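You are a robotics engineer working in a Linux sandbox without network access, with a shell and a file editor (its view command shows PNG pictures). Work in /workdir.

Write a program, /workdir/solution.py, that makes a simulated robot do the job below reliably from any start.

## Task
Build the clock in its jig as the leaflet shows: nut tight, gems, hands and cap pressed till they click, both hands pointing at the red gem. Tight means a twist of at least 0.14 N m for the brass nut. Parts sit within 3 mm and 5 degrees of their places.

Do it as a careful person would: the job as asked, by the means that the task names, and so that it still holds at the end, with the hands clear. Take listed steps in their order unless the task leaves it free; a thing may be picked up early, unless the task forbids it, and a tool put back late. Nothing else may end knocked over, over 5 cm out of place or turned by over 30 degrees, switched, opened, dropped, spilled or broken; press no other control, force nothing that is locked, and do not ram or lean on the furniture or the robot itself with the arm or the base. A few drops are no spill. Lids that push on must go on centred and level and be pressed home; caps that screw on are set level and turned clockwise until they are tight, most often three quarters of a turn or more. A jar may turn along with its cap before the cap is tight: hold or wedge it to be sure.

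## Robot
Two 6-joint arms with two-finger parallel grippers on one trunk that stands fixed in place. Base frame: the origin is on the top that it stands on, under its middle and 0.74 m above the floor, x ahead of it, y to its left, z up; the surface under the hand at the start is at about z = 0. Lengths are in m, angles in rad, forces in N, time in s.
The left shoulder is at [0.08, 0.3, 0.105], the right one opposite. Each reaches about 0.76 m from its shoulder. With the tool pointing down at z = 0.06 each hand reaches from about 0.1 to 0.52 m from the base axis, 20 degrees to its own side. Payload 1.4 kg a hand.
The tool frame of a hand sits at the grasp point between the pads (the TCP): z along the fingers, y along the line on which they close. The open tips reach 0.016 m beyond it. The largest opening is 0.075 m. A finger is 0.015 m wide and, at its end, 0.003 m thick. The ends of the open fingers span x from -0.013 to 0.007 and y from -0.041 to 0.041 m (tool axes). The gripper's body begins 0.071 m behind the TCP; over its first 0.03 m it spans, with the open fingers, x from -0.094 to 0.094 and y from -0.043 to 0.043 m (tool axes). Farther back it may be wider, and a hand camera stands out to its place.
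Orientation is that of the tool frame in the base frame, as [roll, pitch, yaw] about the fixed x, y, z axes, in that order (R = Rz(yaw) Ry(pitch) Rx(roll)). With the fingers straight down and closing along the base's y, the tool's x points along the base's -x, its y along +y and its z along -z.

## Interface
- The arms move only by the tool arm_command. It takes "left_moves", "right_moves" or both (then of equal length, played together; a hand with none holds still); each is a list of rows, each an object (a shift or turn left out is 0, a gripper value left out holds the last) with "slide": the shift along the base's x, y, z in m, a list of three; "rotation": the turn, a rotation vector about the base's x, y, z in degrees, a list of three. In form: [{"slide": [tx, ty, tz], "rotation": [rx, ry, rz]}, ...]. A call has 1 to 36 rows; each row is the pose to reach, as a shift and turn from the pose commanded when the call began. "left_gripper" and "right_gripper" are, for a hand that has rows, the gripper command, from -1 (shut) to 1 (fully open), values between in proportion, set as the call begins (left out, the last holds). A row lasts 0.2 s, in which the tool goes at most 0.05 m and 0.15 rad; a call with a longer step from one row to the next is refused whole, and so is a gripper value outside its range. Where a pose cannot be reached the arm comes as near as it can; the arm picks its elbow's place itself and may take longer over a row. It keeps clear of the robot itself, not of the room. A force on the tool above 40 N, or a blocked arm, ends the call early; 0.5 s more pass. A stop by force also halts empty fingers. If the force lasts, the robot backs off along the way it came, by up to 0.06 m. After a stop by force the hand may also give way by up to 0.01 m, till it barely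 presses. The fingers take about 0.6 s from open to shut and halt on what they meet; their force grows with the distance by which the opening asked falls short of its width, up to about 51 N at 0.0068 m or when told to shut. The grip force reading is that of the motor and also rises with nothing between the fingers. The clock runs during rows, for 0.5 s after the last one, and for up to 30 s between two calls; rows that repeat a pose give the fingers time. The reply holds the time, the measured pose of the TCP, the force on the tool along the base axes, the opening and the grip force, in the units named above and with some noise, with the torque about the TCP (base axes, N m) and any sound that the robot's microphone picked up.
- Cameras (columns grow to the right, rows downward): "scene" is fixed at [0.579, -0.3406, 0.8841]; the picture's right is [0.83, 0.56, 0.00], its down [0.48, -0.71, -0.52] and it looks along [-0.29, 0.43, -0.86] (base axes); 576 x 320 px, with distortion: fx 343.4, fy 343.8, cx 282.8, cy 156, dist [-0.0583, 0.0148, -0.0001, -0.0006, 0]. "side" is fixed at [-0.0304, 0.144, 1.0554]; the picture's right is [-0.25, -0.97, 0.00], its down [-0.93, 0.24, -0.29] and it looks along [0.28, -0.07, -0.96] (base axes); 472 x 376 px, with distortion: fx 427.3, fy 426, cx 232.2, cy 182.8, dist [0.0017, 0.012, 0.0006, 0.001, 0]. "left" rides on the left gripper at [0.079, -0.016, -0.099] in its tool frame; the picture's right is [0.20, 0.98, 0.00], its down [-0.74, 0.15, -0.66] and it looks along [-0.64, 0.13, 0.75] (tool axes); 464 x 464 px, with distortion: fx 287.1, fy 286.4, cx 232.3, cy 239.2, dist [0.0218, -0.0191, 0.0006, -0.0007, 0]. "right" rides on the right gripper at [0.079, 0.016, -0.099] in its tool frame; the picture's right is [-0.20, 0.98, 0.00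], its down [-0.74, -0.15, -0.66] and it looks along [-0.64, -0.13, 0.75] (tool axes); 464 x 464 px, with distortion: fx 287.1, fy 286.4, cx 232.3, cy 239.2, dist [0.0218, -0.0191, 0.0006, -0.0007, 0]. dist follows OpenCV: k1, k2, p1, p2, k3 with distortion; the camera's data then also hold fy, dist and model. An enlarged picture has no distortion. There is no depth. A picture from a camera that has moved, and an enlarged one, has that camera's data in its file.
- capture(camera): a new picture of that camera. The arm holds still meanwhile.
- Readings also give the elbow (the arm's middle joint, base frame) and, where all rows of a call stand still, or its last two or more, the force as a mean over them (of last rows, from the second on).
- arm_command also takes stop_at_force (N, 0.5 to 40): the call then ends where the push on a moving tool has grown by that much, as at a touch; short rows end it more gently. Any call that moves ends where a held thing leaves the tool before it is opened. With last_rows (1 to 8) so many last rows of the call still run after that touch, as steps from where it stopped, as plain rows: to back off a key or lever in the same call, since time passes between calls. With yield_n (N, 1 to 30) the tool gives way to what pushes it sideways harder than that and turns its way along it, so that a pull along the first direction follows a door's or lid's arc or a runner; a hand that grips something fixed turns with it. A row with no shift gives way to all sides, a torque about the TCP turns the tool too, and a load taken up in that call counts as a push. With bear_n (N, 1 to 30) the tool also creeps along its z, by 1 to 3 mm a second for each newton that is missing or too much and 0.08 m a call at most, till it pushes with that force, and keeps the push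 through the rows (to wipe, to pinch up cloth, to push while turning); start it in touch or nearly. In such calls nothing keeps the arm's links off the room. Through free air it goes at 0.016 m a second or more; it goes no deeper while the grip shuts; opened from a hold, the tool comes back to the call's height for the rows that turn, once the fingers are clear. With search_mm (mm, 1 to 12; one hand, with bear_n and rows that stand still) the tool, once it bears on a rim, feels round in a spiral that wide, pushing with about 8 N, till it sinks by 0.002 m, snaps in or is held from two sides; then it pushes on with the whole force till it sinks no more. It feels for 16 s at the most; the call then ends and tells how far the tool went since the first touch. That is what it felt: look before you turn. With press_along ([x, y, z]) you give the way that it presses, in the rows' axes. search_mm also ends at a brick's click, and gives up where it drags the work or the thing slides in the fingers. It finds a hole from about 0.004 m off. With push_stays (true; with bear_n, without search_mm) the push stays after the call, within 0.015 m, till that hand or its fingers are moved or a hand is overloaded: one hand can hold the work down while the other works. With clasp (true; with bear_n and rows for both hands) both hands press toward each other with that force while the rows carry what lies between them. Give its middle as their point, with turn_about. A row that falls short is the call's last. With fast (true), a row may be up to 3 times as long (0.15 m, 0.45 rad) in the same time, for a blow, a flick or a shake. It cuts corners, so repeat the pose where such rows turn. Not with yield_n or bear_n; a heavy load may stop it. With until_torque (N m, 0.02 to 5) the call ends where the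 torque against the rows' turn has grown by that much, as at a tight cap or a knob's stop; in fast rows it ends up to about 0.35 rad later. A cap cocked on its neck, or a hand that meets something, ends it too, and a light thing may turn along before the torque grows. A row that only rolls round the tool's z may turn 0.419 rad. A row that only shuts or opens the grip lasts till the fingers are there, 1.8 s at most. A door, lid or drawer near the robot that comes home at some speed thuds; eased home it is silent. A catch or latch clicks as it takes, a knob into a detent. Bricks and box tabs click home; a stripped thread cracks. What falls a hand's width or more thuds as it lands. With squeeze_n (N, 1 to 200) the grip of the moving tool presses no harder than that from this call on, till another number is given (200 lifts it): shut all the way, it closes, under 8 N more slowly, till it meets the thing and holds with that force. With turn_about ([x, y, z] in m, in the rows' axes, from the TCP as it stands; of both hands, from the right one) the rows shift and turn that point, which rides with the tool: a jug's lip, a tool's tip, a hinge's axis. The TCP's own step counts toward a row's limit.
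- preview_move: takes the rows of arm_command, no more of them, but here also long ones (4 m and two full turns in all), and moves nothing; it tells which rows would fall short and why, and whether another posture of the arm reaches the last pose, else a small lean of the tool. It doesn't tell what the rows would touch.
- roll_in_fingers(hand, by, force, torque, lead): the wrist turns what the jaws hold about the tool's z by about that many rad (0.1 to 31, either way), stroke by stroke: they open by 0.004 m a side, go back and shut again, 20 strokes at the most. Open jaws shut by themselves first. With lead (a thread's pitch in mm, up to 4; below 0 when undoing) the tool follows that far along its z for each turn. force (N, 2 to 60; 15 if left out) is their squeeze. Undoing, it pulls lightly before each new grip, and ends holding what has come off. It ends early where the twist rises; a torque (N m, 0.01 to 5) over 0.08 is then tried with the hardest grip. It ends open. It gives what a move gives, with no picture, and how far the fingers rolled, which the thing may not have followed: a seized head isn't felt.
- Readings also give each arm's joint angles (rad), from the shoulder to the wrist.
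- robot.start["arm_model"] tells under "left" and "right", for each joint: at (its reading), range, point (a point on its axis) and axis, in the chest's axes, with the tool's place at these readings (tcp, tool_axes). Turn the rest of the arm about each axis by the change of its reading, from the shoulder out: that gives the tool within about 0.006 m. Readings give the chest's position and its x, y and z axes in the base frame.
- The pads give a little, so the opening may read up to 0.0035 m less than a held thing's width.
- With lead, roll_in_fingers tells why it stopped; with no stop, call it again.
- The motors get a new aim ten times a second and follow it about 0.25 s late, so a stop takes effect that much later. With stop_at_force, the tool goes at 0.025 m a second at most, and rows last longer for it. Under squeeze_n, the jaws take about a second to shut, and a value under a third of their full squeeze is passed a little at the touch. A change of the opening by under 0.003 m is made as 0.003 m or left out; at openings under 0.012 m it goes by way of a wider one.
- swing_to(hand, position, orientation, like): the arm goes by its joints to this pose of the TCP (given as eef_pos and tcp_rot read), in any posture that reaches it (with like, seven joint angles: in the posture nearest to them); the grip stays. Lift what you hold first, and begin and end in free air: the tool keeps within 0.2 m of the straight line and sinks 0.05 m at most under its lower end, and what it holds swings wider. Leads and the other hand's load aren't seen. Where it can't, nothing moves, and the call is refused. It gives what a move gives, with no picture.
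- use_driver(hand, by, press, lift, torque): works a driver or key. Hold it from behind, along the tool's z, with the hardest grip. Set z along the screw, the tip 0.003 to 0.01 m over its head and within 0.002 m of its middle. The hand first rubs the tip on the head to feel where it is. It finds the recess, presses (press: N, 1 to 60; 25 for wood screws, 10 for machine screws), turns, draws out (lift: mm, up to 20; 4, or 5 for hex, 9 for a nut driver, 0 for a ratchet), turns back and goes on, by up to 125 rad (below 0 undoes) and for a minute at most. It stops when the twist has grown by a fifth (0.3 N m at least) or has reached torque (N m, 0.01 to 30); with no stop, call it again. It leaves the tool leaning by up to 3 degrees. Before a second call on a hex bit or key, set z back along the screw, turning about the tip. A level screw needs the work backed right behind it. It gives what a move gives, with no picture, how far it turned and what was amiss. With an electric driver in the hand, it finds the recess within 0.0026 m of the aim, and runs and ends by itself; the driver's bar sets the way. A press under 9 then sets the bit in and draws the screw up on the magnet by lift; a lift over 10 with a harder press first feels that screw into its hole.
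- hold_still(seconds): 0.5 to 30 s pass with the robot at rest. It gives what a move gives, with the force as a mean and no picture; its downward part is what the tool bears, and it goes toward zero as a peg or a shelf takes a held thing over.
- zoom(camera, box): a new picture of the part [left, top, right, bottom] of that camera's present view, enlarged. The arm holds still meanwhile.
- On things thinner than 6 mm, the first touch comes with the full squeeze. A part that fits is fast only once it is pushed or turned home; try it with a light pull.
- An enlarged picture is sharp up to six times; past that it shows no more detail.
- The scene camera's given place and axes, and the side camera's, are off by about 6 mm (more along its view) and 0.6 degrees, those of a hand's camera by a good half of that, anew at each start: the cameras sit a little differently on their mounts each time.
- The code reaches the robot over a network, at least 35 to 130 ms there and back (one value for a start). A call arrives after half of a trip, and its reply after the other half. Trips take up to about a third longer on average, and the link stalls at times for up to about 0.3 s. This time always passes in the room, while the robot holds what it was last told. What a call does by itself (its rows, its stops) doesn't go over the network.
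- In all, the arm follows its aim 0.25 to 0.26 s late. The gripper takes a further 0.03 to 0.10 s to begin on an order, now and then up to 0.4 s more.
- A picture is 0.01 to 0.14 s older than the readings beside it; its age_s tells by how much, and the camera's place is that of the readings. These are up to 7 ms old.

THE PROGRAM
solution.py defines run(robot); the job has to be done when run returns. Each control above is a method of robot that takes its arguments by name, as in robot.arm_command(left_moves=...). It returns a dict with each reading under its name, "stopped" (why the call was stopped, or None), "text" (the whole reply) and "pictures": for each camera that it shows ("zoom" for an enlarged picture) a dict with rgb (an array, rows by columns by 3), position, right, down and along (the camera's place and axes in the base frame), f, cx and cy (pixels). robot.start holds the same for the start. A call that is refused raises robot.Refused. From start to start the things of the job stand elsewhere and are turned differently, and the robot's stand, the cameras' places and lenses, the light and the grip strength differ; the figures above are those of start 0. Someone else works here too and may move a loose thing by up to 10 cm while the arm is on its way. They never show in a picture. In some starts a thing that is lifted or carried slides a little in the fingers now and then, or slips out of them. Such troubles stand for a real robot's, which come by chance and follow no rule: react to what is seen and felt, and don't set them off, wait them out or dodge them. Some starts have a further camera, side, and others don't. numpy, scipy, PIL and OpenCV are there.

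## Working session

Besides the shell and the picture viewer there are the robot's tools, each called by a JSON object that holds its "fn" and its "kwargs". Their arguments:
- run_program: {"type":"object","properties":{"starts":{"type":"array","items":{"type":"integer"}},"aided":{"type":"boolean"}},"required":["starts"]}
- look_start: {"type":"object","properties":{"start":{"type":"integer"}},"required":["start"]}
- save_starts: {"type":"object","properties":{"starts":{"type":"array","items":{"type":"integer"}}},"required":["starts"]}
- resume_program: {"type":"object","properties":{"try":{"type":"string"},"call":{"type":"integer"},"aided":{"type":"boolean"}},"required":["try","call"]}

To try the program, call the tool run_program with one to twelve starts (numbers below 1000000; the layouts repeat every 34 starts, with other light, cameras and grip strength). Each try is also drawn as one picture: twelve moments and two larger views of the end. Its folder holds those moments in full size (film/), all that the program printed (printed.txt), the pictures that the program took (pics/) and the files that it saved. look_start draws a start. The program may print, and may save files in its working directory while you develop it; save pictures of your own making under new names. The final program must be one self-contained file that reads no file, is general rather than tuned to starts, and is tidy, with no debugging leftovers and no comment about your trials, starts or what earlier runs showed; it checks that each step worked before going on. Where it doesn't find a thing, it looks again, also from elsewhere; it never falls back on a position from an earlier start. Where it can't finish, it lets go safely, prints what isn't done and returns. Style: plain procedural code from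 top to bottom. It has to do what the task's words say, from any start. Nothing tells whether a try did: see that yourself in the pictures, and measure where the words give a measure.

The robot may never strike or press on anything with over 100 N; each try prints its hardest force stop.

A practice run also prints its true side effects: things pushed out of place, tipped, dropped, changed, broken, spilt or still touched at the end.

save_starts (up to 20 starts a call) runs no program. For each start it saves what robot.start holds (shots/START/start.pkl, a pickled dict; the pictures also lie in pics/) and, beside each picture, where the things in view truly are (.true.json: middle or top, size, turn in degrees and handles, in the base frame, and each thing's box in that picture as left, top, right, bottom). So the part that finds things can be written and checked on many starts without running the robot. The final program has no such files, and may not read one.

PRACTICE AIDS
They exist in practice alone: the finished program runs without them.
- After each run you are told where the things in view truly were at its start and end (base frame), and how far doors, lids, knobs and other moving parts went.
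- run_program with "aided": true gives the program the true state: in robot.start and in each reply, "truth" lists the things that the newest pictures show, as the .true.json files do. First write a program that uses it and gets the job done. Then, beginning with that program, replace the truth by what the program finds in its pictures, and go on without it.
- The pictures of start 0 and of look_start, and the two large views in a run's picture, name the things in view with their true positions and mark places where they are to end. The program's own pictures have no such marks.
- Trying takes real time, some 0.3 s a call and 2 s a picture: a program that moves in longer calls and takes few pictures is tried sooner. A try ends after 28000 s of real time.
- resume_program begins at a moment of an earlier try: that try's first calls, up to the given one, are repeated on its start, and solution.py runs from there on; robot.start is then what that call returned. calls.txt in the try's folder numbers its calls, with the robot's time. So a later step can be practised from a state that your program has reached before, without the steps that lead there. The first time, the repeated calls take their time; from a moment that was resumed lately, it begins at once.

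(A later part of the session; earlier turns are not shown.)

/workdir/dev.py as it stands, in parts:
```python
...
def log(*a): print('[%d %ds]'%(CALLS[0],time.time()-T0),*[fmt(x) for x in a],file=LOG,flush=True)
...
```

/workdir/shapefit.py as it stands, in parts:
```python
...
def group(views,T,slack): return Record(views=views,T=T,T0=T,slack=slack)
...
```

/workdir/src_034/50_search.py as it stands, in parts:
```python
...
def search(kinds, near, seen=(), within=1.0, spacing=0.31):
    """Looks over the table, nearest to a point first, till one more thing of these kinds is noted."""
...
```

{"fn": "run_program", "kwargs": {"starts": [5,11,13,18,21,22,23,24,26,33,14,25], "aided": true}}

```text
start 5: the program ran to its end; ended at 1288 s after 759 calls; force stops 0; side effects: none; picture: runs/034_start5/film.png
truly, at the start (base frame, m): clock movement middle [0.182, 0.458, 0.027], turned -144.0 degrees; rubber washer middle [0.424, 0.148, 0.02], turned -89.0 degrees; clock dial middle [0.42, 0.546, 0.032], turned -88.0 degrees; steel washer middle [0.425, 0.098, 0.019], turned -89.0 degrees; brass nut middle [0.426, 0.048, 0.022], turned -89.0 degrees; hour hand middle [0.484, 0.137, 0.022], turned -179.0 degrees; minute hand middle [0.487, 0.027, 0.022], turned -179.0 degrees; green gem middle [0.292, 0.115, 0.017], turned -90.0 degrees; pink gem middle [0.275, -0.032, 0.008], turned 160.0 degrees; blue gem middle [0.252, 0.155, 0.017], turned -90.0 degrees; green gem middle [0.332, -0.01, 0.008], turned -120.0 degrees; pink gem middle [0.199, 0.067, 0.008], turned 25.0 degrees; blue gem middle [0.373, 0.19, 0.009], turned 20.0 degrees; green gem middle [0.081, 0.102, 0.009], turned -138.0 degrees; pink gem middle [0.223, 0.235, 0.009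], turned 169.0 degrees; blue gem middle [0.36, -0.047, 0.009], turned 9.0 degrees
truly, at the end (base frame, m): clock movement middle [0.331, 0.331, 0.047], turned -90.0 degrees; rubber washer middle [0.338, 0.331, 0.038], turned -53.0 degrees; clock dial middle [0.337, 0.331, 0.042], turned -90.0 degrees; steel washer middle [0.337, 0.331, 0.045], turned -121.0 degrees; brass nut middle [0.337, 0.331, 0.05], turned -162.0 degrees; hour hand middle [0.354, 0.331, 0.058], turned -90.0 degrees; minute hand middle [0.364, 0.331, 0.066], turned -90.0 degrees; centre cap middle [0.337, 0.331, 0.076], turned 142.0 degrees; green gem middle [0.271, 0.37, 0.049], turned -32.0 degrees; pink gem middle [0.374, 0.265, 0.049], turned -155.0 degrees; blue gem middle [0.337, 0.407, 0.049], turned -26.0 degrees; green gem middle [0.298, 0.266, 0.049], turned 11.0 degrees; pink gem middle [0.403, 0.369, 0.049], turned 0.0 degrees; blue gem middle [0.261, 0.332, 0.049], turned 50.0 degrees; green gem middle [0.375, 0.397, 0.049], turned -51.0 degrees; pink gem middle [0.299, 0.398, 0.049], turned -175.0 degrees
red gem: something is in the way of the left hand
The clock is built.

start 11: the program ran to its end; ended at 3304 s after 1063 calls; force stops 0; side effects: none; picture: runs/034_start11/film.png
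truly, at the start (base frame, m): clock movement middle [0.48, 0.16, 0.027], turned 157.0 degrees; rubber washer middle [0.422, -0.035, 0.02], turned -90.0 degrees; clock dial middle [0.38, 0.414, 0.032], turned -68.0 degrees; steel washer middle [0.422, -0.085, 0.019], turned -90.0 degrees; brass nut middle [0.422, -0.135, 0.022], turned -90.0 degrees; hour hand middle [0.482, -0.048, 0.022], turned 180.0 degrees; minute hand middle [0.482, -0.158, 0.022], turned -180.0 degrees; centre cap middle [0.385, -0.194, 0.006], turned 95.0 degrees; green gem middle [0.298, -0.086, 0.017], turned -87.0 degrees; pink gem middle [0.34, -0.124, 0.017], turned -87.0 degrees; blue gem middle [0.185, 0.165, 0.008], turned -47.0 degrees; green gem middle [0.302, -0.165, 0.017], turned -87.0 degrees; pink gem middle [0.262, -0.167, 0.017], turned -87.0 degrees; blue gem middle [0.338, -0.084, 0.017], turned -87.0 degrees; green gem middle [0.159, -0.103, 0.008], turned 174.0 degrees; pink gem middle [0.131, -0.052, 0.008], turned 95.0 degrees
truly, at the end (base frame, m): clock movement middle [0.331, 0.129, 0.047], turned -90.0 degrees; rubber washer middle [0.329, 0.132, 0.047], turned -107.0 degrees; clock dial middle [0.38, 0.414, 0.032], turned -68.0 degrees; steel washer middle [0.422, -0.085, 0.019], turned -90.0 degrees; brass nut middle [0.422, -0.135, 0.022], turned -90.0 degrees; hour hand middle [0.482, -0.047, 0.022], turned 180.0 degrees; minute hand middle [0.482, -0.157, 0.022], turned 180.0 degrees; centre cap middle [0.385, -0.194, 0.006], turned 95.0 degrees; green gem middle [0.298, -0.086, 0.017], turned -87.0 degrees; pink gem middle [0.34, -0.124, 0.017], turned -87.0 degrees; blue gem middle [0.185, 0.165, 0.008], turned -47.0 degrees; green gem middle [0.302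, -0.165, 0.017], turned -87.0 degrees; pink gem middle [0.262, -0.167, 0.017], turned -87.0 degrees; blue gem middle [0.338, -0.084, 0.017], turned -87.0 degrees; green gem middle [0.159, -0.103, 0.008], turned 174.0 degrees; pink gem middle [0.131, -0.052, 0.008], turned 95.0 degrees
rubber washer: the rubber washer does not go over the shaft
rubber washer: something is in the way of the left hand
rubber washer: no rubber washer was found
rubber washer: no rubber washer was found
rubber washer: no rubber washer was found
rubber washer: no rubber washer was found
Stopped, because the rubber washer could not be set in.
Not done: rubber washer, dial, steel washer, nut, red gem, blue gem, blue gem, blue gem, green gem, green gem, green gem, green gem, pink gem, pink gem, pink gem, pink gem, hour hand, minute hand, cap

start 13: the program ran to its end; ended at 4522 s after 1593 calls; force stops 0; side effects: none; picture: runs/034_start13/film.png
truly, at the start (base frame, m): clock movement middle [0.129, 0.157, 0.027], turned 42.0 degrees; rubber washer middle [0.422, -0.035, 0.02], turned -90.0 degrees; clock dial middle [0.407, 0.36, 0.032], turned -83.0 degrees; steel washer middle [0.422, -0.085, 0.019], turned -90.0 degrees; brass nut middle [0.422, -0.135, 0.022], turned -90.0 degrees; hour hand middle [0.482, -0.048, 0.022], turned 180.0 degrees; minute hand middle [0.482, -0.158, 0.022], turned -180.0 degrees; centre cap middle [0.385, -0.203, 0.006], turned -34.0 degrees; green gem middle [0.208, 0.057, 0.008], turned -96.0 degrees; pink gem middle [0.332, -0.125, 0.017], turned -90.0 degrees; blue gem middle [0.107, 0.052, 0.008], turned 131.0 degrees; green gem middle [0.092, -0.032, 0.008], turned 22.0 degrees; pink gem middle [0.176, -0.132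, 0.009], turned 154.0 degrees; blue gem middle [0.332, -0.085, 0.017], turned -90.0 degrees; green gem middle [0.252, -0.125, 0.017], turned -90.0 degrees; pink gem middle [0.167, 0.024, 0.009], turned 157.0 degrees
truly, at the end (base frame, m): clock movement middle [0.331, 0.131, 0.047], turned -91.0 degrees; rubber washer middle [0.337, 0.131, 0.038], turned -96.0 degrees; clock dial middle [0.337, 0.131, 0.042], turned -90.0 degrees; steel washer middle [0.337, 0.131, 0.045], turned -25.0 degrees; brass nut middle [0.337, 0.131, 0.05], turned -88.0 degrees; hour hand middle [0.482, -0.048, 0.022], turned -180.0 degrees; minute hand middle [0.482, -0.158, 0.022], turned -180.0 degrees; centre cap middle [0.385, -0.203, 0.006], turned -34.0 degrees; green gem middle [0.272, 0.169, 0.049], turned -6.0 degrees; pink gem middle [0.333, -0.125, 0.017], turned -90.0 degrees; blue gem middle [0.337, 0.055, 0.049], turned 140.0 degrees; green gem middle [0.376, 0.196, 0.049], turned 168.0 degrees; pink gem middle [0.176, -0.132, 0.009], turned 154.0 degrees; blue gem middle [0.261, 0.131, 0.049], turned -80.0 degrees; green gem middle [0.299, 0.065, 0.049], turned 30.0 degrees; pink gem middle [0.167, 0.024, 0.009], turned 157.0 degrees
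green gem: the green gem could not be gripped
green gem: the green gem could not be gripped
green gem: the green gem could not be gripped
green gem: the green gem could not be gripped
CRASH SystemError('out of real time') {'n': 'green gem'}

start 18: the program ran to its end; ended at 1746 s after 965 calls; force stops 0; side effects: clock board is still touched; clock cap is still touched; picture: runs/034_start18/film.png
truly, at the start (base frame, m): clock movement middle [0.146, 0.101, 0.027], turned 38.0 degrees; rubber washer middle [0.391, -0.015, 0.02], turned -88.0 degrees; clock dial middle [0.343, 0.417, 0.032], turned -57.0 degrees; steel washer middle [0.393, -0.065, 0.019], turned -88.0 degrees; brass nut middle [0.396, -0.115, 0.022], turned -88.0 degrees; hour hand middle [0.452, -0.025, 0.022], turned -178.0 degrees; minute hand middle [0.457, -0.135, 0.022], turned -178.0 degrees; centre cap middle [0.398, -0.165, 0.024], turned -88.0 degrees; green gem middle [0.11, -0.002, 0.008], turned -48.0 degrees; pink gem middle [0.332, -0.125, 0.017], turned -90.0 degrees; blue gem middle [0.196, -0.012, 0.008], turned 53.0 degrees; green gem middle [0.126, -0.122, 0.008], turned -82.0 degrees; pink gem middle [0.161, -0.162, 0.009], turned 128.0 degrees; blue gem middle [0.332, -0.085, 0.017], turned -90.0 degrees; green gem middle [0.14, -0.055, 0.009], turned -171.0 degrees; pink gem middle [0.315, -0.009, 0.009], turned -67.0 degrees
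truly, at the end (base frame, m): clock movement middle [0.331, 0.13, 0.047], turned -89.0 degrees; rubber washer middle [0.338, 0.13, 0.038], turned -167.0 degrees; clock dial middle [0.337, 0.129, 0.042], turned -88.0 degrees; steel washer middle [0.338, 0.13, 0.045], turned -100.0 degrees; brass nut middle [0.337, 0.13, 0.05], turned -75.0 degrees; hour hand middle [0.355, 0.131, 0.058], turned -88.0 degrees; minute hand middle [0.365, 0.131, 0.066], turned -88.0 degrees; centre cap middle [0.401, -0.165, 0.122], turned -88.0 degrees; green gem middle [0.404, 0.094, 0.049], turned -2.0 degrees; pink gem middle [0.402, 0.17, 0.049], turned -45.0 degrees; blue gem middle [0.261, 0.127, 0.049], turned 123.0 degrees; green gem middle [0.373, 0.196, 0.049], turned -117.0 degrees; pink gem middle [0.273, 0.089, 0.049], turned 64.0 degrees; blue gem middle [0.34, 0.053, 0.049], turned 25.0 degrees; green gem middle [0.27, 0.165, 0.049], turned -129.0 degrees; pink gem middle [0.378, 0.065, 0.049], turned -137.0 degrees
green gem: the green gem does not find its way in
green gem: the green gem cannot reach its seat as it is held
cap: there is no room to lay the cap down
cap: there is no room to lay the cap down
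cap: there is no room to lay the cap down
cap: there is no room to lay the cap down
cap: there is no room to lay the cap down
cap: there is no room to lay the cap down
Stopped, because the cap could not be set in.
right hand: there is no room to lay the cap down
Not done: cap

start 21: the program ran to its end; ended at 1295 s after 744 calls; force stops 0; side effects: none; picture: runs/034_start21/film.png
truly, at the start (base frame, m): clock movement middle [0.22, 0.398, 0.027], turned 99.0 degrees; rubber washer middle [0.422, 0.065, 0.02], turned -90.0 degrees; clock dial middle [0.387, 0.493, 0.032], turned -77.0 degrees; steel washer middle [0.422, 0.015, 0.019], turned -90.0 degrees; brass nut middle [0.422, -0.035, 0.022], turned -90.0 degrees; hour hand middle [0.482, 0.052, 0.022], turned 180.0 degrees; minute hand middle [0.482, -0.058, 0.022], turned -180.0 degrees; centre cap middle [0.362, -0.105, 0.006], turned -61.0 degrees; green gem middle [0.292, 0.015, 0.017], turned -90.0 degrees; pink gem middle [0.332, -0.025, 0.017], turned -90.0 degrees; blue gem middle [0.149, 0.094, 0.008], turned 130.0 degrees; green gem middle [0.292, -0.065, 0.017], turned -90.0 degrees; pink gem middle [0.19, -0.127, 0.008], turned 115.0 degrees; blue gem middle [0.332, 0.015, 0.017], turned -90.0 degrees; green gem middle [0.184, 0.08, 0.008], turned 108.0 degrees; pink gem middle [0.292, 0.055, 0.017], turned -90.0 degrees
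truly, at the end (base frame, m): clock movement middle [0.331, 0.23, 0.047], turned -89.0 degrees; rubber washer middle [0.338, 0.23, 0.038], turned -149.0 degrees; clock dial middle [0.337, 0.23, 0.042], turned -88.0 degrees; steel washer middle [0.337, 0.23, 0.045], turned -179.0 degrees; brass nut middle [0.337, 0.23, 0.05], turned 146.0 degrees; hour hand middle [0.354, 0.231, 0.058], turned -88.0 degrees; minute hand middle [0.364, 0.231, 0.066], turned -88.0 degrees; centre cap middle [0.337, 0.23, 0.076], turned -13.0 degrees; green gem middle [0.373, 0.296, 0.049], turned -34.0 degrees; pink gem middle [0.297, 0.294, 0.049], turned 30.0 degrees; blue gem middle [0.261, 0.228, 0.049], turned -170.0 degrees; green gem middle [0.301, 0.163, 0.049], turned 18.0 degrees; pink gem middle [0.377, 0.165, 0.049], turned 169.0 degrees; blue gem middle [0.335, 0.306, 0.049], turned -28.0 degrees; green gem middle [0.404, 0.193, 0.049], turned -146.0 degrees; pink gem middle [0.402, 0.269, 0.049], turned -56.0 degrees
pink gem: stopped in row 4 (left hand): the held thing left the tool; the commanded pose is now the measured one
pink gem: stopped in row 5 (left hand): the held thing left the tool; the commanded pose is now the measured one
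minute hand: stopped in row 4 (left hand): the held thing left the tool; the commanded pose is now the measured one
The clock is built.

start 22: the program ran to its end; ended at 1917 s after 969 calls; force stops 0; side effects: none; picture: runs/034_start22/film.png
truly, at the start (base frame, m): clock movement middle [0.127, 0.166, 0.027], turned 132.0 degrees; rubber washer middle [0.43, 0.03, 0.02], turned -91.0 degrees; clock dial middle [0.402, 0.462, 0.032], turned -102.0 degrees; steel washer middle [0.429, -0.02, 0.019], turned -91.0 degrees; brass nut middle [0.428, -0.07, 0.022], turned -91.0 degrees; hour hand middle [0.489, 0.016, 0.022], turned 179.0 degrees; minute hand middle [0.487, -0.094, 0.022], turned 179.0 degrees; centre cap middle [0.449, -0.135, 0.014], turned -76.0 degrees; green gem middle [0.289, -0.031, 0.017], turned -89.0 degrees; pink gem middle [0.378, -0.075, 0.008], turned 116.0 degrees; blue gem middle [0.17, 0.098, 0.008], turned 94.0 degrees; green gem middle [0.168, -0.161, 0.008], turned 130.0 degrees; pink gem middle [0.272, -0.195, 0.009], turned -148.0 degrees; blue gem middle [0.329, -0.03, 0.017], turned -89.0 degrees; green gem middle [0.119, 0.015, 0.009], turned -23.0 degrees; pink gem middle [0.191, -0.022, 0.009], turned 138.0 degrees
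truly, at the end (base frame, m): clock movement middle [0.332, 0.179, 0.047], turned -90.0 degrees; rubber washer middle [0.338, 0.178, 0.038], turned -82.0 degrees; clock dial middle [0.338, 0.178, 0.042], turned -89.0 degrees; steel washer middle [0.338, 0.179, 0.045], turned 36.0 degrees; brass nut middle [0.338, 0.179, 0.05], turned -103.0 degrees; hour hand middle [0.355, 0.179, 0.058], turned -90.0 degrees; minute hand middle [0.365, 0.179, 0.066], turned -89.0 degrees; centre cap middle [0.338, 0.179, 0.076], turned -110.0 degrees; green gem middle [0.375, 0.245, 0.049], turned -112.0 degrees; pink gem middle [0.403, 0.217, 0.049], turned -82.0 degrees; blue gem middle [0.262, 0.177, 0.05], turned 161.0 degrees; green gem middle [0.404, 0.141, 0.049], turned -101.0 degrees; pink gem middle [0.377, 0.113, 0.049], turned -131.0 degrees; blue gem middle [0.337, 0.254, 0.049], turned -149.0 degrees; green gem middle [0.272, 0.215, 0.05], turned 36.0 degrees; pink gem middle [0.272, 0.139, 0.049], turned 169.0 degrees
green gem: the green gem does not find its way in
The clock is built.

start 23: the program ran to its end; ended at 1310 s after 737 calls; force stops 0; side effects: none; picture: runs/034_start23/film.png
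truly, at the start (base frame, m): clock movement middle [0.14, 0.49, 0.027], turned -80.0 degrees; rubber washer middle [0.428, 0.071, 0.02], turned -88.0 degrees; clock dial middle [0.417, 0.528, 0.032], turned -100.0 degrees; steel washer middle [0.43, 0.021, 0.019], turned -88.0 degrees; brass nut middle [0.431, -0.029, 0.022], turned -88.0 degrees; hour hand middle [0.489, 0.06, 0.022], turned -178.0 degrees; minute hand middle [0.492, -0.05, 0.022], turned -178.0 degrees; centre cap middle [0.439, -0.117, 0.014], turned 69.0 degrees; green gem middle [0.292, 0.015, 0.017], turned -90.0 degrees; pink gem middle [0.332, -0.025, 0.017], turned -90.0 degrees; blue gem middle [0.073, 0.059, 0.008], turned -103.0 degrees; green gem middle [0.197, -0.145, 0.008], turned 138.0 degrees; pink gem middle [0.252, -0.065, 0.017], turned -90.0 degrees; blue gem middle [0.38, 0.034, 0.008], turned -26.0 degrees; green gem middle [0.136, -0.063, 0.009], turned 33.0 degrees; pink gem middle [0.187, 0.087, 0.009], turned 169.0 degrees
truly, at the end (base frame, m): clock movement middle [0.33, 0.23, 0.047], turned -90.0 degrees; rubber washer middle [0.337, 0.23, 0.038], turned -133.0 degrees; clock dial middle [0.337, 0.231, 0.042], turned -90.0 degrees; steel washer middle [0.336, 0.23, 0.045], turned -44.0 degrees; brass nut middle [0.336, 0.23, 0.05], turned 43.0 degrees; hour hand middle [0.354, 0.231, 0.058], turned -89.0 degrees; minute hand middle [0.364, 0.231, 0.066], turned -89.0 degrees; centre cap middle [0.336, 0.23, 0.076], turned 102.0 degrees; green gem middle [0.271, 0.268, 0.049], turned -44.0 degrees; pink gem middle [0.298, 0.296, 0.049], turned -6.0 degrees; blue gem middle [0.261, 0.23, 0.049], turned 6.0 degrees; green gem middle [0.299, 0.165, 0.049],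 turned 161.0 degrees; pink gem middle [0.271, 0.192, 0.049], turned -60.0 degrees; blue gem middle [0.336, 0.307, 0.049], turned 11.0 degrees; green gem middle [0.374, 0.297, 0.049], turned 110.0 degrees; pink gem middle [0.375, 0.165, 0.049], turned -159.0 degrees
minute hand: the minute hand does not find its way in
The clock is built.

start 24: the program ran to its end; ended at 3944 s after 1715 calls; force stops 0; side effects: none; picture: runs/034_start24/film.png
truly, at the start (base frame, m): clock movement middle [0.196, 0.182, 0.027], turned 61.0 degrees; rubber washer middle [0.433, -0.049, 0.02], turned -93.0 degrees; clock dial middle [0.41, 0.39, 0.032], turned -103.0 degrees; steel washer middle [0.43, -0.099, 0.019], turned -93.0 degrees; brass nut middle [0.428, -0.149, 0.022], turned -93.0 degrees; hour hand middle [0.492, -0.064, 0.022], turned 177.0 degrees; minute hand middle [0.487, -0.174, 0.022], turned 177.0 degrees; centre cap middle [0.364, -0.239, 0.006], turned 149.0 degrees; green gem middle [0.203, -0.11, 0.008], turned -65.0 degrees; pink gem middle [0.339, -0.134, 0.017], turned -96.0 degrees; blue gem middle [0.096, -0.008, 0.008], turned -166.0 degrees; green gem middle [0.081, -0.143, 0.008], turned -139.0 degrees; pink gem middle [0.295, -0.169, 0.017], turned -63.0 degrees; blue gem middle [0.342, -0.094, 0.017], turned -96.0 degrees; green gem middle [0.115, -0.061, 0.009], turned -54.0 degrees; pink gem middle [0.145, 0.066, 0.009], turned -9.0 degrees
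truly, at the end (base frame, m): clock movement middle [0.331, 0.13, 0.047], turned -91.0 degrees; rubber washer middle [0.337, 0.13, 0.038], turned -78.0 degrees; clock dial middle [0.337, 0.13, 0.042], turned -91.0 degrees; steel washer middle [0.336, 0.13, 0.045], turned 15.0 degrees; brass nut middle [0.337, 0.13, 0.05], turned 97.0 degrees; hour hand middle [0.354, 0.13, 0.058], turned -90.0 degrees; minute hand middle [0.364, 0.13, 0.066], turned -91.0 degrees; centre cap middle [0.337, 0.13, 0.076], turned -49.0 degrees; green gem middle [0.376, 0.195, 0.049], turned 6.0 degrees; pink gem middle [0.374, 0.064, 0.049], turned -81.0 degrees; blue gem middle [0.338, 0.206, 0.049], turned -118.0 degrees; green gem middle [0.403, 0.091, 0.049], turned 17.0 degrees; pink gem middle [0.404, 0.167, 0.049], turned -24.0 degrees; blue gem middle [0.336, 0.054, 0.049], turned -79.0 degrees; green gem middle [0.298, 0.065, 0.049], turned -23.0 degrees; pink gem middle [0.271, 0.093, 0.049], turned 9.0 degrees
looking round: the left hand does not get to its aim
movement: no movement was found
looking round: the left hand does not get to its aim
looking round: the left hand does not get to its aim
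movement: no movement was found
movement: the left hand does not get to its aim
looking round: the left hand does not get to its aim
movement: no movement was found
movement: the left hand does not get to its aim
looking round: the left hand does not get to its aim
The clock is built.

start 26: the program ran to its end; ended at 1984 s after 1032 calls; force stops 0; side effects: none; picture: runs/034_start26/film.png
truly, at the start (base frame, m): clock movement middle [0.497, 0.299, 0.027], turned 85.0 degrees; rubber washer middle [0.412, 0.073, 0.02], turned -85.0 degrees; clock dial middle [0.39, 0.51, 0.032], turned -118.0 degrees; steel washer middle [0.416, 0.023, 0.019], turned -85.0 degrees; brass nut middle [0.42, -0.026, 0.022], turned -85.0 degrees; hour hand middle [0.472, 0.066, 0.022], turned -175.0 degrees; minute hand middle [0.482, -0.044, 0.022], turned -175.0 degrees; centre cap middle [0.453, -0.12, 0.014], turned -73.0 degrees; green gem middle [0.165, 0.116, 0.008], turned -60.0 degrees; pink gem middle [0.251, -0.138, 0.008], turned -168.0 degrees; blue gem middle [0.2, 0.165, 0.008], turned -132.0 degrees; green gem middle [0.198, -0.125, 0.009], turned -4.0 degrees; pink gem middle [0.195, 0.066, 0.009], turned -118.0 degrees; blue gem middle [0.332, 0.015, 0.017], turned -90.0 degrees; green gem middle [0.252, -0.025, 0.017], turned -90.0 degrees; pink gem middle [0.26, 0.092, 0.009], turned 10.0 degrees
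truly, at the end (base frame, m): rubber washer middle [0.337, 0.231, 0.038], turned -77.0 degrees; clock dial middle [0.337, 0.23, 0.042], turned -90.0 degrees; steel washer middle [0.337, 0.23, 0.045], turned -122.0 degrees; brass nut middle [0.337, 0.23, 0.05], turned -52.0 degrees; hour hand middle [0.354, 0.23, 0.058], turned -90.0 degrees; minute hand middle [0.364, 0.23, 0.066], turned -90.0 degrees; centre cap middle [0.337, 0.23, 0.076], turned -9.0 degrees; green gem middle [0.403, 0.192, 0.049], turned 21.0 degrees; pink gem middle [0.403, 0.268, 0.049], turned 170.0 degrees; blue gem middle [0.261, 0.231, 0.049], turned 0.0 degrees; green gem middle [0.376, 0.296, 0.049], turned 105.0 degrees; pink gem middle [0.271, 0.193, 0.049], turned -93.0 degrees; blue gem middle [0.337, 0.154, 0.049], turned -7.0 degrees; green gem middle [0.299, 0.165, 0.049], turned -70.0 degrees; pink gem middle [0.375, 0.164, 0.049], turned 81.0 degrees; blue gem middle [0.338, 0.306, 0.049], turned 140.0 degrees
blue gem: the blue gem does not find its way in
green gem: the green gem could not be lined up
green gem: the green gem cannot reach its seat as it is held
The clock is built.

start 33: the program ran to its end; ended at 3938 s after 1576 calls; force stops 0; side effects: none; picture: runs/034_start33/film.png
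truly, at the start (base frame, m): clock movement middle [0.492, 0.307, 0.027], turned 121.0 degrees; rubber washer middle [0.439, 0.077, 0.02], turned -91.0 degrees; clock dial middle [0.351, 0.505, 0.032], turned -106.0 degrees; steel washer middle [0.438, 0.027, 0.019], turned -91.0 degrees; brass nut middle [0.438, -0.023, 0.022], turned -91.0 degrees; hour hand middle [0.499, 0.064, 0.022], turned 179.0 degrees; minute hand middle [0.497, -0.046, 0.022], turned 179.0 degrees; centre cap middle [0.437, -0.073, 0.024], turned -91.0 degrees; green gem middle [0.117, 0.133, 0.008], turned 179.0 degrees; pink gem middle [0.332, -0.025, 0.017], turned -90.0 degrees; blue gem middle [0.18, 0.044, 0.008], turned -118.0 degrees; green gem middle [0.222, -0.137, 0.008], turned -51.0 degrees; pink gem middle [0.141, 0.0, 0.009], turned -141.0 degrees; blue gem middle [0.332, 0.015, 0.017], turned -90.0 degrees; green gem middle [0.182, -0.028, 0.009], turned -56.0 degrees; pink gem middle [0.235, 0.105, 0.009], turned 6.0 degrees
truly, at the end (base frame, m): clock movement middle [0.331, 0.231, 0.047], turned -90.0 degrees; rubber washer middle [0.337, 0.231, 0.038], turned 11.0 degrees; clock dial middle [0.337, 0.231, 0.042], turned -92.0 degrees; steel washer middle [0.337, 0.23, 0.045], turned -2.0 degrees; brass nut middle [0.337, 0.23, 0.05], turned -106.0 degrees; hour hand middle [0.5, 0.064, 0.022], turned 179.0 degrees; minute hand middle [0.498, -0.046, 0.022], turned 179.0 degrees; centre cap middle [0.438, -0.072, 0.024], turned -91.0 degrees; green gem middle [0.272, 0.271, 0.049], turned -156.0 degrees; pink gem middle [0.301, 0.298, 0.049], turned 31.0 degrees; blue gem middle [0.334, 0.155, 0.049], turned -23.0 degrees; green gem middle [0.402, 0.191,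 0.049], turned -124.0 degrees; pink gem middle [0.373, 0.164, 0.05], turned -102.0 degrees; blue gem middle [0.339, 0.307, 0.049], turned -46.0 degrees; green gem middle [0.297, 0.167, 0.05], turned -13.0 degrees; pink gem middle [0.404, 0.267, 0.049], turned 52.0 degrees
dial: stopped in row 4 (left hand): the held thing left the tool; the commanded pose is now the measured one
hour hand: the hour hand could not be gripped
CRASH SystemError('out of real time') {'n': 'pink gem'}

start 14: the program ran to its end; ended at 2009 s after 1150 calls; force stops 0; side effects: none; picture: runs/034_start14/film.png
truly, at the start (base frame, m): clock movement middle [0.135, 0.194, 0.027], turned -179.0 degrees; rubber washer middle [0.41, -0.051, 0.02], turned -88.0 degrees; clock dial middle [0.384, 0.398, 0.032], turned -121.0 degrees; steel washer middle [0.412, -0.101, 0.019], turned -88.0 degrees; brass nut middle [0.414, -0.151, 0.022], turned -88.0 degrees; hour hand middle [0.471, -0.062, 0.022], turned -178.0 degrees; minute hand middle [0.475, -0.171, 0.022], turned -178.0 degrees; centre cap middle [0.382, -0.187, 0.006], turned 75.0 degrees; green gem middle [0.292, -0.085, 0.017], turned -90.0 degrees; pink gem middle [0.332, -0.125, 0.017], turned -90.0 degrees; blue gem middle [0.098, 0.053, 0.008], turned 115.0 degrees; green gem middle [0.202, -0.137, 0.008], turned -21.0 degrees; pink gem middle [0.212, -0.187, 0.009], turned -162.0 degrees; blue gem middle [0.38, -0.066, 0.009], turned 88.0 degrees; green gem middle [0.11, -0.017, 0.009], turned 35.0 degrees; pink gem middle [0.199, 0.007, 0.009], turned 94.0 degrees
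truly, at the end (base frame, m): clock movement middle [0.331, 0.13, 0.047], turned -90.0 degrees; rubber washer middle [0.337, 0.131, 0.038], turned 38.0 degrees; clock dial middle [0.337, 0.131, 0.042], turned -91.0 degrees; steel washer middle [0.336, 0.13, 0.045], turned 47.0 degrees; brass nut middle [0.337, 0.13, 0.05], turned -60.0 degrees; hour hand middle [0.354, 0.13, 0.058], turned -91.0 degrees; minute hand middle [0.364, 0.13, 0.066], turned -90.0 degrees; centre cap middle [0.337, 0.13, 0.076], turned 92.0 degrees; green gem middle [0.298, 0.066, 0.049], turned 7.0 degrees; pink gem middle [0.27, 0.094, 0.049], turned 37.0 degrees; blue gem middle [0.338, 0.207, 0.049], turned 173.0 degrees; green gem middle [0.402, 0.092, 0.05], turned -16.0 degrees; pink gem middle [0.374, 0.064, 0.049], turned -68.0 degrees; blue gem middle [0.261, 0.132, 0.049], turned -12.0 degrees; green gem middle [0.272, 0.17, 0.049], turned 87.0 degrees; pink gem middle [0.403, 0.167, 0.049], turned 139.0 degrees
red gem: the red gem does not find its way in
green gem: something is in the way of the left hand
pink gem: the pink gem does not find its way in
hour hand: the hour hand does not find its way in
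The clock is built.

start 25: the program ran to its end; ended at 1861 s after 1051 calls; force stops 0; side effects: none; picture: runs/034_start25/film.png
truly, at the start (base frame, m): clock movement middle [0.215, 0.437, 0.027], turned -13.0 degrees; rubber washer middle [0.412, 0.051, 0.02], turned -87.0 degrees; clock dial middle [0.385, 0.483, 0.032], turned -85.0 degrees; steel washer middle [0.414, 0.001, 0.019], turned -87.0 degrees; brass nut middle [0.417, -0.049, 0.022], turned -87.0 degrees; hour hand middle [0.472, 0.041, 0.022], turned -177.0 degrees; minute hand middle [0.478, -0.069, 0.022], turned -177.0 degrees; centre cap middle [0.395, -0.174, 0.006], turned 134.0 degrees; green gem middle [0.292, 0.015, 0.017], turned -90.0 degrees; pink gem middle [0.23, -0.141, 0.008], turned 114.0 degrees; blue gem middle [0.252, 0.055, 0.017], turned -90.0 degrees; green gem middle [0.384, -0.072, 0.008], turned 107.0 degrees; pink gem middle [0.243, -0.124, 0.008], turned 25.0 degrees; blue gem middle [0.332, 0.015, 0.017], turned -90.0 degrees; green gem middle [0.273, -0.128, 0.008], turned -6.0 degrees; pink gem middle [0.051, 0.133, 0.009], turned -78.0 degrees
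truly, at the end (base frame, m): clock movement middle [0.33, 0.229, 0.047], turned -90.0 degrees; rubber washer middle [0.337, 0.23, 0.038], turned 58.0 degrees; clock dial middle [0.337, 0.23, 0.042], turned -91.0 degrees; steel washer middle [0.337, 0.229, 0.045], turned 135.0 degrees; brass nut middle [0.336, 0.229, 0.05], turned -78.0 degrees; hour hand middle [0.354, 0.229, 0.058], turned -91.0 degrees; minute hand middle [0.364, 0.229, 0.066], turned -90.0 degrees; centre cap middle [0.336, 0.229, 0.076], turned 154.0 degrees; green gem middle [0.298, 0.165, 0.049], turned -72.0 degrees; pink gem middle [0.374, 0.163, 0.049], turned -173.0 degrees; blue gem middle [0.261, 0.231, 0.049], turned -48.0 degrees; green gem middle [0.402, 0.191, 0.049], turned 73.0 degrees; pink gem middle [0.403, 0.267, 0.049], turned 151.0 degrees; blue gem middle [0.337, 0.306, 0.049], turned -68.0 degrees; green gem middle [0.271, 0.269, 0.049], turned 162.0 degrees; pink gem middle [0.27, 0.193, 0.049], turned -46.0 degrees
movement: the movement has slid down in the fingers
rubber washer: stopped in row 18 (left hand): the held thing left the tool; the commanded pose is now the measured one
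red gem: the red gem does not find its way in
red gem: the red gem cannot reach its seat as it is held
pink gem: the pink gem does not find its way in
pink gem: the pink gem cannot reach its seat as it is held
The clock is built.
```

```bash
cd /workdir; cat lg.sh lf.sh; grep -n "CHECKPOINT\|TROUBLE" runs/034_start11/log.txt | head -12
```

```text
#!/bin/bash
# lg.sh run from to [width]: log lines between two call numbers
awk -v a=$2 -v b=$3 '{n=substr($1,2)+0; if(n>=a&&n<=b) print}' runs/$1/log.txt | sed "s/; the commanded pose is now the measured one//g; s/, 'stopped in row [0-9]* ([a-z]* hand)': '[^']*'//; s/'press_along': \[0, 0, -1\]//; s/, /,/g" | cut -c1-${4:-170}
#!/bin/bash
# lf.sh run from to: condensed log
./lg.sh $1 $2 $3 ${4:-135} | grep -v -E "preview|host|\] off |settled|rubbed|pressed|relaxed|touched|\] gap |arrived True|lies|placed|snap|things|search.*\[\]$|out of rea" | sed -E 's/ [0-9]+s\]/]/; s/\.[0-9]([ ,)])/\1/g'
2:[42 325s] CHECKPOINT survey
24:[76 431s] CHECKPOINT movement
40:[105 485s] TROUBLE in set_in the rubber washer does not go over the shaft True
41:[105 485s] TROUBLE rubber washer the rubber washer does not go over the shaft
54:[127 527s] TROUBLE rubber washer something is in the way of the left hand
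148:[354 1191s] TROUBLE rubber washer no rubber washer was found
249:[609 1999s] TROUBLE rubber washer no rubber washer was found
346:[838 2709s] TROUBLE rubber washer no rubber washer was found
446:[1062 3417s] TROUBLE rubber washer no rubber washer was found
```

```bash
cd /workdir && sed -n '/CHECKPOINT movement/,$p' runs/034_start11/log.txt | head -42 | cut -c1-230
```

```text
[76 431s] CHECKPOINT movement
[76 431s] plan rubber washer (426.1 -33.7 18.1 y-2.3 t0.4) left (425.2 -33.0 32.7 y139.0 t164.6) lean 15.0 direct True rough False 0.76 gap 39.0
[80 437s] inspect left rubber washer (427.7 -31.3 17.0 y-3.2 t1.1) q 0.82 s 0.94 moved [1.6, 2.4, -1.1] sunk 1.22
[88 446s] arrived True r[0.1, 0.2, -0.3] s[-0.7, 0.6, -0.5]
[89 449s] gap rubber washer 7 23.7
[91 453s] in hand rubber washer q 0.77 s 0.87 r[1.3, 1.0, -0.2] s[1.1, 0.1, 2.3] [4.5, 0.1, 14.9]
[93 462s] host base q 0.58 r[-0.3, -0.3, -0.0] s[1.2, 0.2, -1.2]
[94 463s] in hand rubber washer q 0.79 s 0.91 r[0.2, 0.1, 0.1] s[-0.0, -0.0, 0.1] [4.4, 0.1, 15.0]
[94 463s] off [-3.1, 1.8, 50.9] 1.05
[95 465s] settled [1.3, 0.4, 47.1]
[96 466s] host base q 0.56 r[-0.0, -0.0, -0.0] s[0.1, 0.4, 0.0]
[97 467s] in hand rubber washer q 0.79 s 0.91 r[0.0, -0.0, 0.0] s[0.0, -0.0, -0.0] [4.5, 0.1, 15.0]
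[97 467s] off [0.2, -0.0, 47.4] 0.36
[103 479s] settled [0.0, 1.0, 41.5]
[105 485s] in hand rubber washer q 0.47 s 0.83 r[-10.3, -17.6, 0.4] s[-3.6, 0.1, 2.0] [1.5, -0.1, 16.9]
[105 485s] ring at [-0.8, 2.1, 21.3] 19.73
[105 485s] TROUBLE in set_in the rubber washer does not go over the shaft True
[105 485s] TROUBLE rubber washer the rubber washer does not go over the shaft
[108 493s] host base q 0.53 r[-0.1, 0.6, 0.0] s[-1.3, -0.8, 0.1]
[109 494s] in hand rubber washer q 0.62 s 0.86 r[-8.4, 0.4, 0.4] s[0.9, 0.3, -1.9] [2.4, -0.1, 15.1]
[109 494s] off [1.2, 1.3, 54.2] 8.47
[111 498s] settled [-0.4, -0.1, 46.3]
[112 499s] host base q 0.53 r[0.0, -0.4, -0.2] s[1.2, -0.3, 1.0]
[113 500s] in hand rubber washer q 0.68 s 0.84 r[-1.7, 0.6, 0.8] s[0.3, -0.1, -0.4] [2.7, -0.2, 14.7]
[113 500s] off [-0.6, 0.8, 46.4] 1.52
[114 501s] settled [-0.4, -0.2, 41.6]
[116 507s] in hand rubber washer q 0.68 s 0.82 r[-1.6, 13.3, 0.0] s[0.2, -0.0, -0.4] [2.5, -0.2, 14.3]
[116 507s] ring at [-2.2, 1.6, 25.2] 13.01
[119 512s] host base q 0.52 r[-0.0, -0.0, -0.1] s[-0.1, 0.1, -0.0]
[120 512s] lies rubber washer (-0.5 2.6 5.1 y6.1 t23.3) 0.25 0.34
[127 527s] TROUBLE rubber washer something is in the way of the left hand
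[130 537s] search ['rubber washer'] [360.0, 131.1, 40.3] 1 []
[132 540s] search ['rubber washer'] [280.0, 131.1, 40.3] 1 []
[134 543s] search ['rubber washer'] [400.0, 91.1, 40.3] 1 []
[136 546s] search ['rubber washer'] [240.0, 91.1, 0.0] 1 []
[138 548s] search ['rubber washer'] [280.0, 91.1, 40.3] 1 []
[140 552s] search ['rubber washer'] [160.0, 91.1, 0.0] 1 []
[142 555s] search ['rubber washer'] [240.0, 171.1, 0.0] 1 []
[144 559s] search ['rubber washer'] [160.0, 171.1, 0.0] 1 []
[146 565s] search ['rubber washer'] [360.0, 51.1, 25.9] 1 []
[148 568s] search ['rubber washer'] [80.0, 131.1, 0.0] 1 []
[152 582s] search ['rubber washer'] [280.0, -68.9, 12.0] 1 []
```

```bash
cd /workdir && cat m1.py u4.py; python3 m1.py 034_start11 "[91,97,105,109,113,116,119,120,130]" 300 5; python3 u4.py 034_start11 rubber 0.337 0.13 100 135 | head -30
```

```text
# m1.py run "[calls]" [size] [cols]: raw pictures
from vis import *
R=state(sys.argv[1]); ims=[]; sz=int(sys.argv[3]) if len(sys.argv)>3 else 320
for n in eval(sys.argv[2],{'P':pictures_of(R)}):
    v=view_at(R,n); ims.append(text(cv2.resize(draw(v,[]),(sz,sz),interpolation=cv2.INTER_AREA),f'{n} {v.camera[0]}'))
mont(ims,'v/a.png',int(sys.argv[4]) if len(sys.argv)>4 else 5)
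# u4.py run kind x y calls : truth of the nearest such thing
from vis import *
R=Replay(sys.argv[1]); kind=sys.argv[2]; p=np.array([float(sys.argv[3]),float(sys.argv[4])])*MM; last=None
for n in range(int(sys.argv[5]),int(sys.argv[6])+1):
    r=R.calls[n-1][2]
    tr=[t for t in (r.get('truth') or []) if kind in t['name']] if isinstance(r,dict) else []
    if tr:
        t=min(tr,key=lambda t:np.linalg.norm(np.array(t['centre'][:2])-p)); s=(t['name'],t['centre'],t['yaw'],t['tilt'])
        if s!=last: print(n,*s)
        last=s
100 rubber washer [0.337, 0.131, 0.079] -77.0 0
101 rubber washer [0.338, 0.13, 0.081] -77.0 0
103 rubber washer [0.336, 0.132, 0.079] -77.0 0
104 rubber washer [0.332, 0.135, 0.061] -123.0 82
106 rubber washer [0.335, 0.133, 0.088] -123.0 81
107 rubber washer [0.335, 0.131, 0.093] -72.0 67
110 rubber washer [0.332, 0.131, 0.083] -66.0 66
111 rubber washer [0.334, 0.13, 0.085] -69.0 68
114 rubber washer [0.335, 0.129, 0.081] -69.0 69
115 rubber washer [0.333, 0.13, 0.064] -86.0 82
117 rubber washer [0.33, 0.135, 0.048] -100.0 90
118 rubber washer [0.329, 0.133, 0.047] -101.0 90
123 rubber washer [0.329, 0.133, 0.046] -100.0 90
124 rubber washer [0.329, 0.133, 0.046] -98.0 89
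125 rubber washer [0.331, 0.132, 0.046] -82.0 81
126 rubber washer [0.331, 0.132, 0.045] -84.0 82
127 rubber washer [0.331, 0.131, 0.044] -83.0 83
128 rubber washer [0.329, 0.132, 0.047] -108.0 90
129 rubber washer [0.329, 0.132, 0.047] -107.0 90
```

View /workdir/v/a.png

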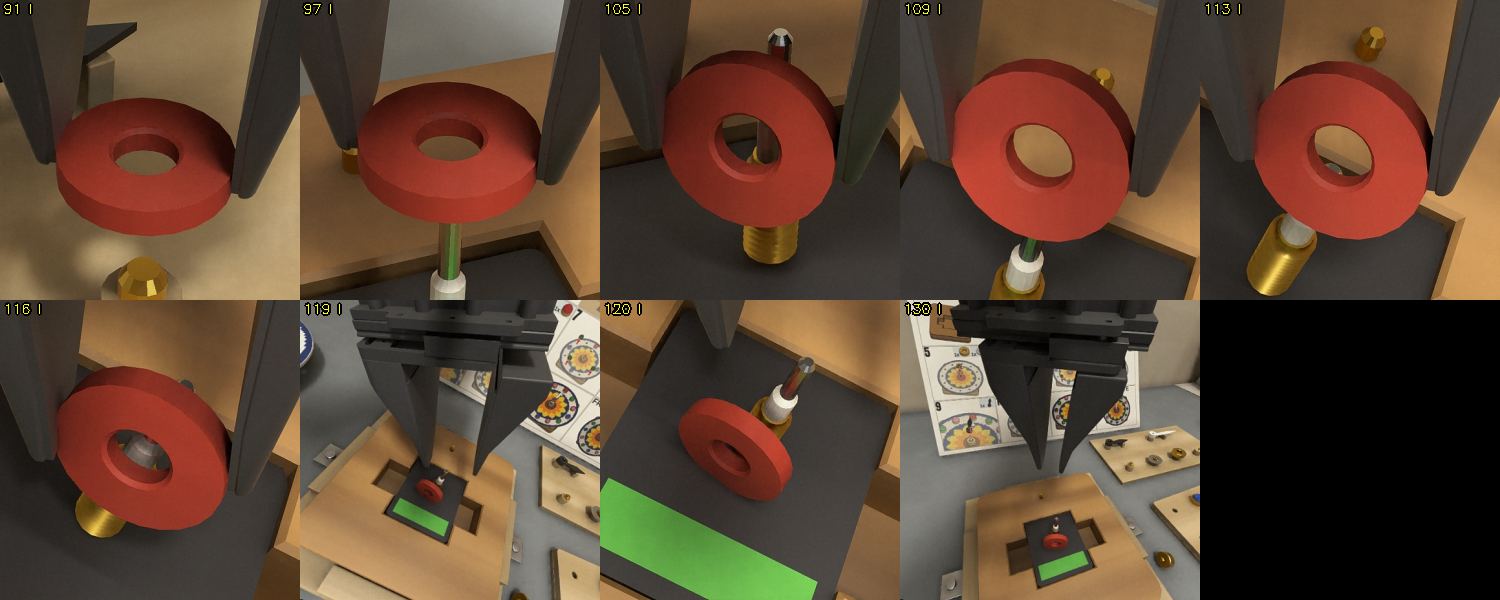

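```bash
cd /workdir && cat > x8.py <<'E'
import re,glob,numpy as np,sys
for d in sorted(glob.glob('runs/%s_start*'%sys.argv[1])):
    L=open(d+'/log.txt').read().split('\n'); hand=None; fresh=False; out=[]; err={'l':0,'r':0}
    for l in L:
        m=re.search(r'\] inspect (left|right) ',l)
        if m: hand=m.group(1)[0]
        if '] gap ' in l: fresh=True
        m=re.search(r'\] in hand (\w+).* s\[(.*?)\]',l)
        if m and fresh:
            s=eval(m.group(2)); fresh=False; out.append('%s%s%.1f'%(m.group(1)[:2],'' if hand=='l' else '/R',np.dot(s,[-.6,0,.8])))
        m=re.search(r'\] gauge (\w+) \[(.*?)\]',l)
        if m: out.append('G%s[%.1f]'%(m.group(1)[0],-(eval(m.group(2))[2]-4)/.77))
    print(d[10:],*out)
E
python3 x8.py 034
```

```text
tart11 mo-1.1 ru1.2
tart13 mo-2.1 ru-0.1 st-1.0 nu-2.6 re-0.4 Gl[-1.2] bl-0.8 bl0.1 bl-0.5 gr/R1.3 Gr[1.2] gr-1.0 gr-1.1
tart14 mo-1.0 ru-3.3 st-1.3 nu-3.2 re2.5 Gl[-1.2] bl/R0.9 Gr[1.4] bl-1.4 ge/R2.4 ge1.5 bl-0.2 bl/R-0.5 gr-0.6 gr-0.4 gr-2.1 gr-0.6 pi-0.9 pi/R2.5 pi/R0.8 pi-1.9 pi/R0.6 pi/R-0.3 pi-0.7 pi/R0.6 ho/R0.1 ho-0.7 mi/R0.1 mi-0.8 ca/R-0.4 ca-2.7
tart18 mo-1.1 ru-0.1 st-0.6 nu-0.5 re0.3 Gl[-0.3] bl0.3 bl-1.2 bl-0.6 gr0.9 gr-0.7 gr/R1.6 Gr[-0.6] gr0.8 Gl[-1.0] ge/R0.4 ge/R1.7 gr-1.4 pi0.0 pi/R2.2 pi0.5 pi0.9 pi-1.6 pi-1.0 pi/R-0.8 ho0.3 mi/R-0.7 mi-0.2 ca/R-5.7
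tart21 mo-0.2 ru1.5 st0.5 nu0.6 re-0.7 re-0.9 Gl[-0.4] bl-0.4 bl-0.4 bl-1.6 gr-0.4 gr0.3 gr-0.8 gr-0.5 pi-0.9 pi-0.5 pi-0.2 pi0.4 pi-0.9 ho-0.2 mi/R-0.6 mi-0.9 ca-1.9
tart22 mo-1.0 ru-0.3 st-1.6 nu-1.6 re-2.0 Gl[-2.2] bl-0.3 bl-1.6 bl-0.7 gr-1.1 gr-2.7 gr-0.0 gr-1.8 pi-2.0 pi-2.0 pi-1.8 pi-2.1 ho-1.9 mi/R-0.8 mi-2.1 ca/R-0.0 ca-3.3
tart23 mo-1.7 ru0.3 st-1.7 nu-0.1 re-1.2 Gl[-2.6] bl-3.1 bl-2.7 bl-3.1 bl-3.4 gr-1.0 gr-1.5 gr-1.1 gr-1.9 pi-1.6 pi-1.8 pi-2.1 pi-1.6 ho-3.0 mi/R0.8 mi-1.5 ca-3.0
tart24 mo-1.9 ru-1.3 st-1.8 nu/R-0.9 nu-1.0 re-1.4 Gl[-0.6] bl/R1.3 Gr[1.9] bl/R3.1 bl/R-0.2 bl-1.7 gr-1.0 gr-1.6 gr-0.7 gr-2.3 gr-0.4 pi-0.7 pi-1.0 pi/R2.9 pi-3.9 ho/R1.3 ho-1.5 mi/R-0.5 mi-0.9 ca/R-0.1 ca-3.7
tart25 mo-2.1 mo-2.2 ru-0.5 ru1.7 st-2.0 nu-1.3 re/R0.3 re-0.1 Gl[-5.5] re-3.5 Gl[1.8] bl-1.5 bl-0.4 bl-2.3 gr-2.4 gr-2.1 gr/R0.0 gr-1.6 gr-1.9 gr-1.5 gr-2.6 pi-2.8 pi-2.2 pi-2.7 pi-2.0 pi-6.1 pi-2.5 Gl[-0.5] ho-2.6 mi/R-5.6 mi-2.3 ca/R0.8 ca-3.4
tart26 mo-0.6 ru1.1 st-0.2 nu-1.5 re-0.3 Gl[-0.9] bl0.0 bl-1.9 bl0.8 gr-0.7 gr0.1 gr3.9 gr1.3 Gl[-0.3] gr-0.5 pi-1.9 pi-1.1 pi-0.5 pi-1.4 ho-0.7 mi/R1.2 mi-1.0 ca/R0.5 ca-1.5
tart33 mo-0.5 ru-0.0 st-1.2 nu-1.6 re-1.4 Gl[-3.1] bl-2.3 bl-2.7 bl-4.1 gr-1.9 gr-2.1 gr-1.8 gr/R0.8 gr-0.4 pi-2.0 pi-2.5 pi-2.5 pi-2.0
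tart5 mo-1.3 ru0.7 st-2.4 nu-2.5 re-1.2 Gl[-2.6] bl-2.7 bl-3.1 bl-2.3 gr-3.0 gr-1.9 gr-4.4 gr-2.0 gr0.5 gr-0.0 pi-2.9 pi-1.8 pi-2.3 pi-3.4 ho-1.9 mi-4.7 ca-4.8 ca-4.0
```

```bash
cd /workdir && for s in 18 22 26 14 25 23; do grep -n "TROUBLE [a-z]* [a-z]* the.*\(way in\|lined\|reach its\)" runs/034_start$s/log.txt | sed "s/^/s$s /" | cut -c1-110; done; cat > x9.py <<'E'
import sys,re
L=open('runs/%s/log.txt'%sys.argv[1]).read().split('\n'); n=int(sys.argv[2])
for l in L[n-int(sys.argv[3]):n]:
    if '  >' in l and 'heard' not in l: continue
    print(re.sub(r' \d+s\]',']',l).replace(', ',',')[:120])
E
```

```text
s18 324:[535 2128s] TROUBLE green gem the green gem does not find its way in
s18 325:[536 2132s] TROUBLE green gem the green gem cannot reach its seat as it is held
s22 308:[559 2308s] TROUBLE green gem the green gem does not find its way in
s26 196:[379 1590s] TROUBLE blue gem the blue gem does not find its way in
s26 309:[522 2021s] TROUBLE green gem the green gem could not be lined up
s26 310:[523 2023s] TROUBLE green gem the green gem cannot reach its seat as it is held
s14 154:[323 1503s] TROUBLE red gem the red gem does not find its way in
s14 461:[728 2553s] TROUBLE pink gem the pink gem does not find its way in
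s14 672:[1036 3415s] TROUBLE hour hand the hour hand does not find its way in
s25 211:[425 1774s] TROUBLE red gem the red gem does not find its way in
s25 212:[426 1776s] TROUBLE red gem the red gem cannot reach its seat as it is held
s25 534:[871 3174s] TROUBLE pink gem the pink gem does not find its way in
s25 535:[872 3176s] TROUBLE pink gem the pink gem cannot reach its seat as it is held
s23 442:[688 2503s] TROUBLE minute hand the minute hand does not find its way in
```

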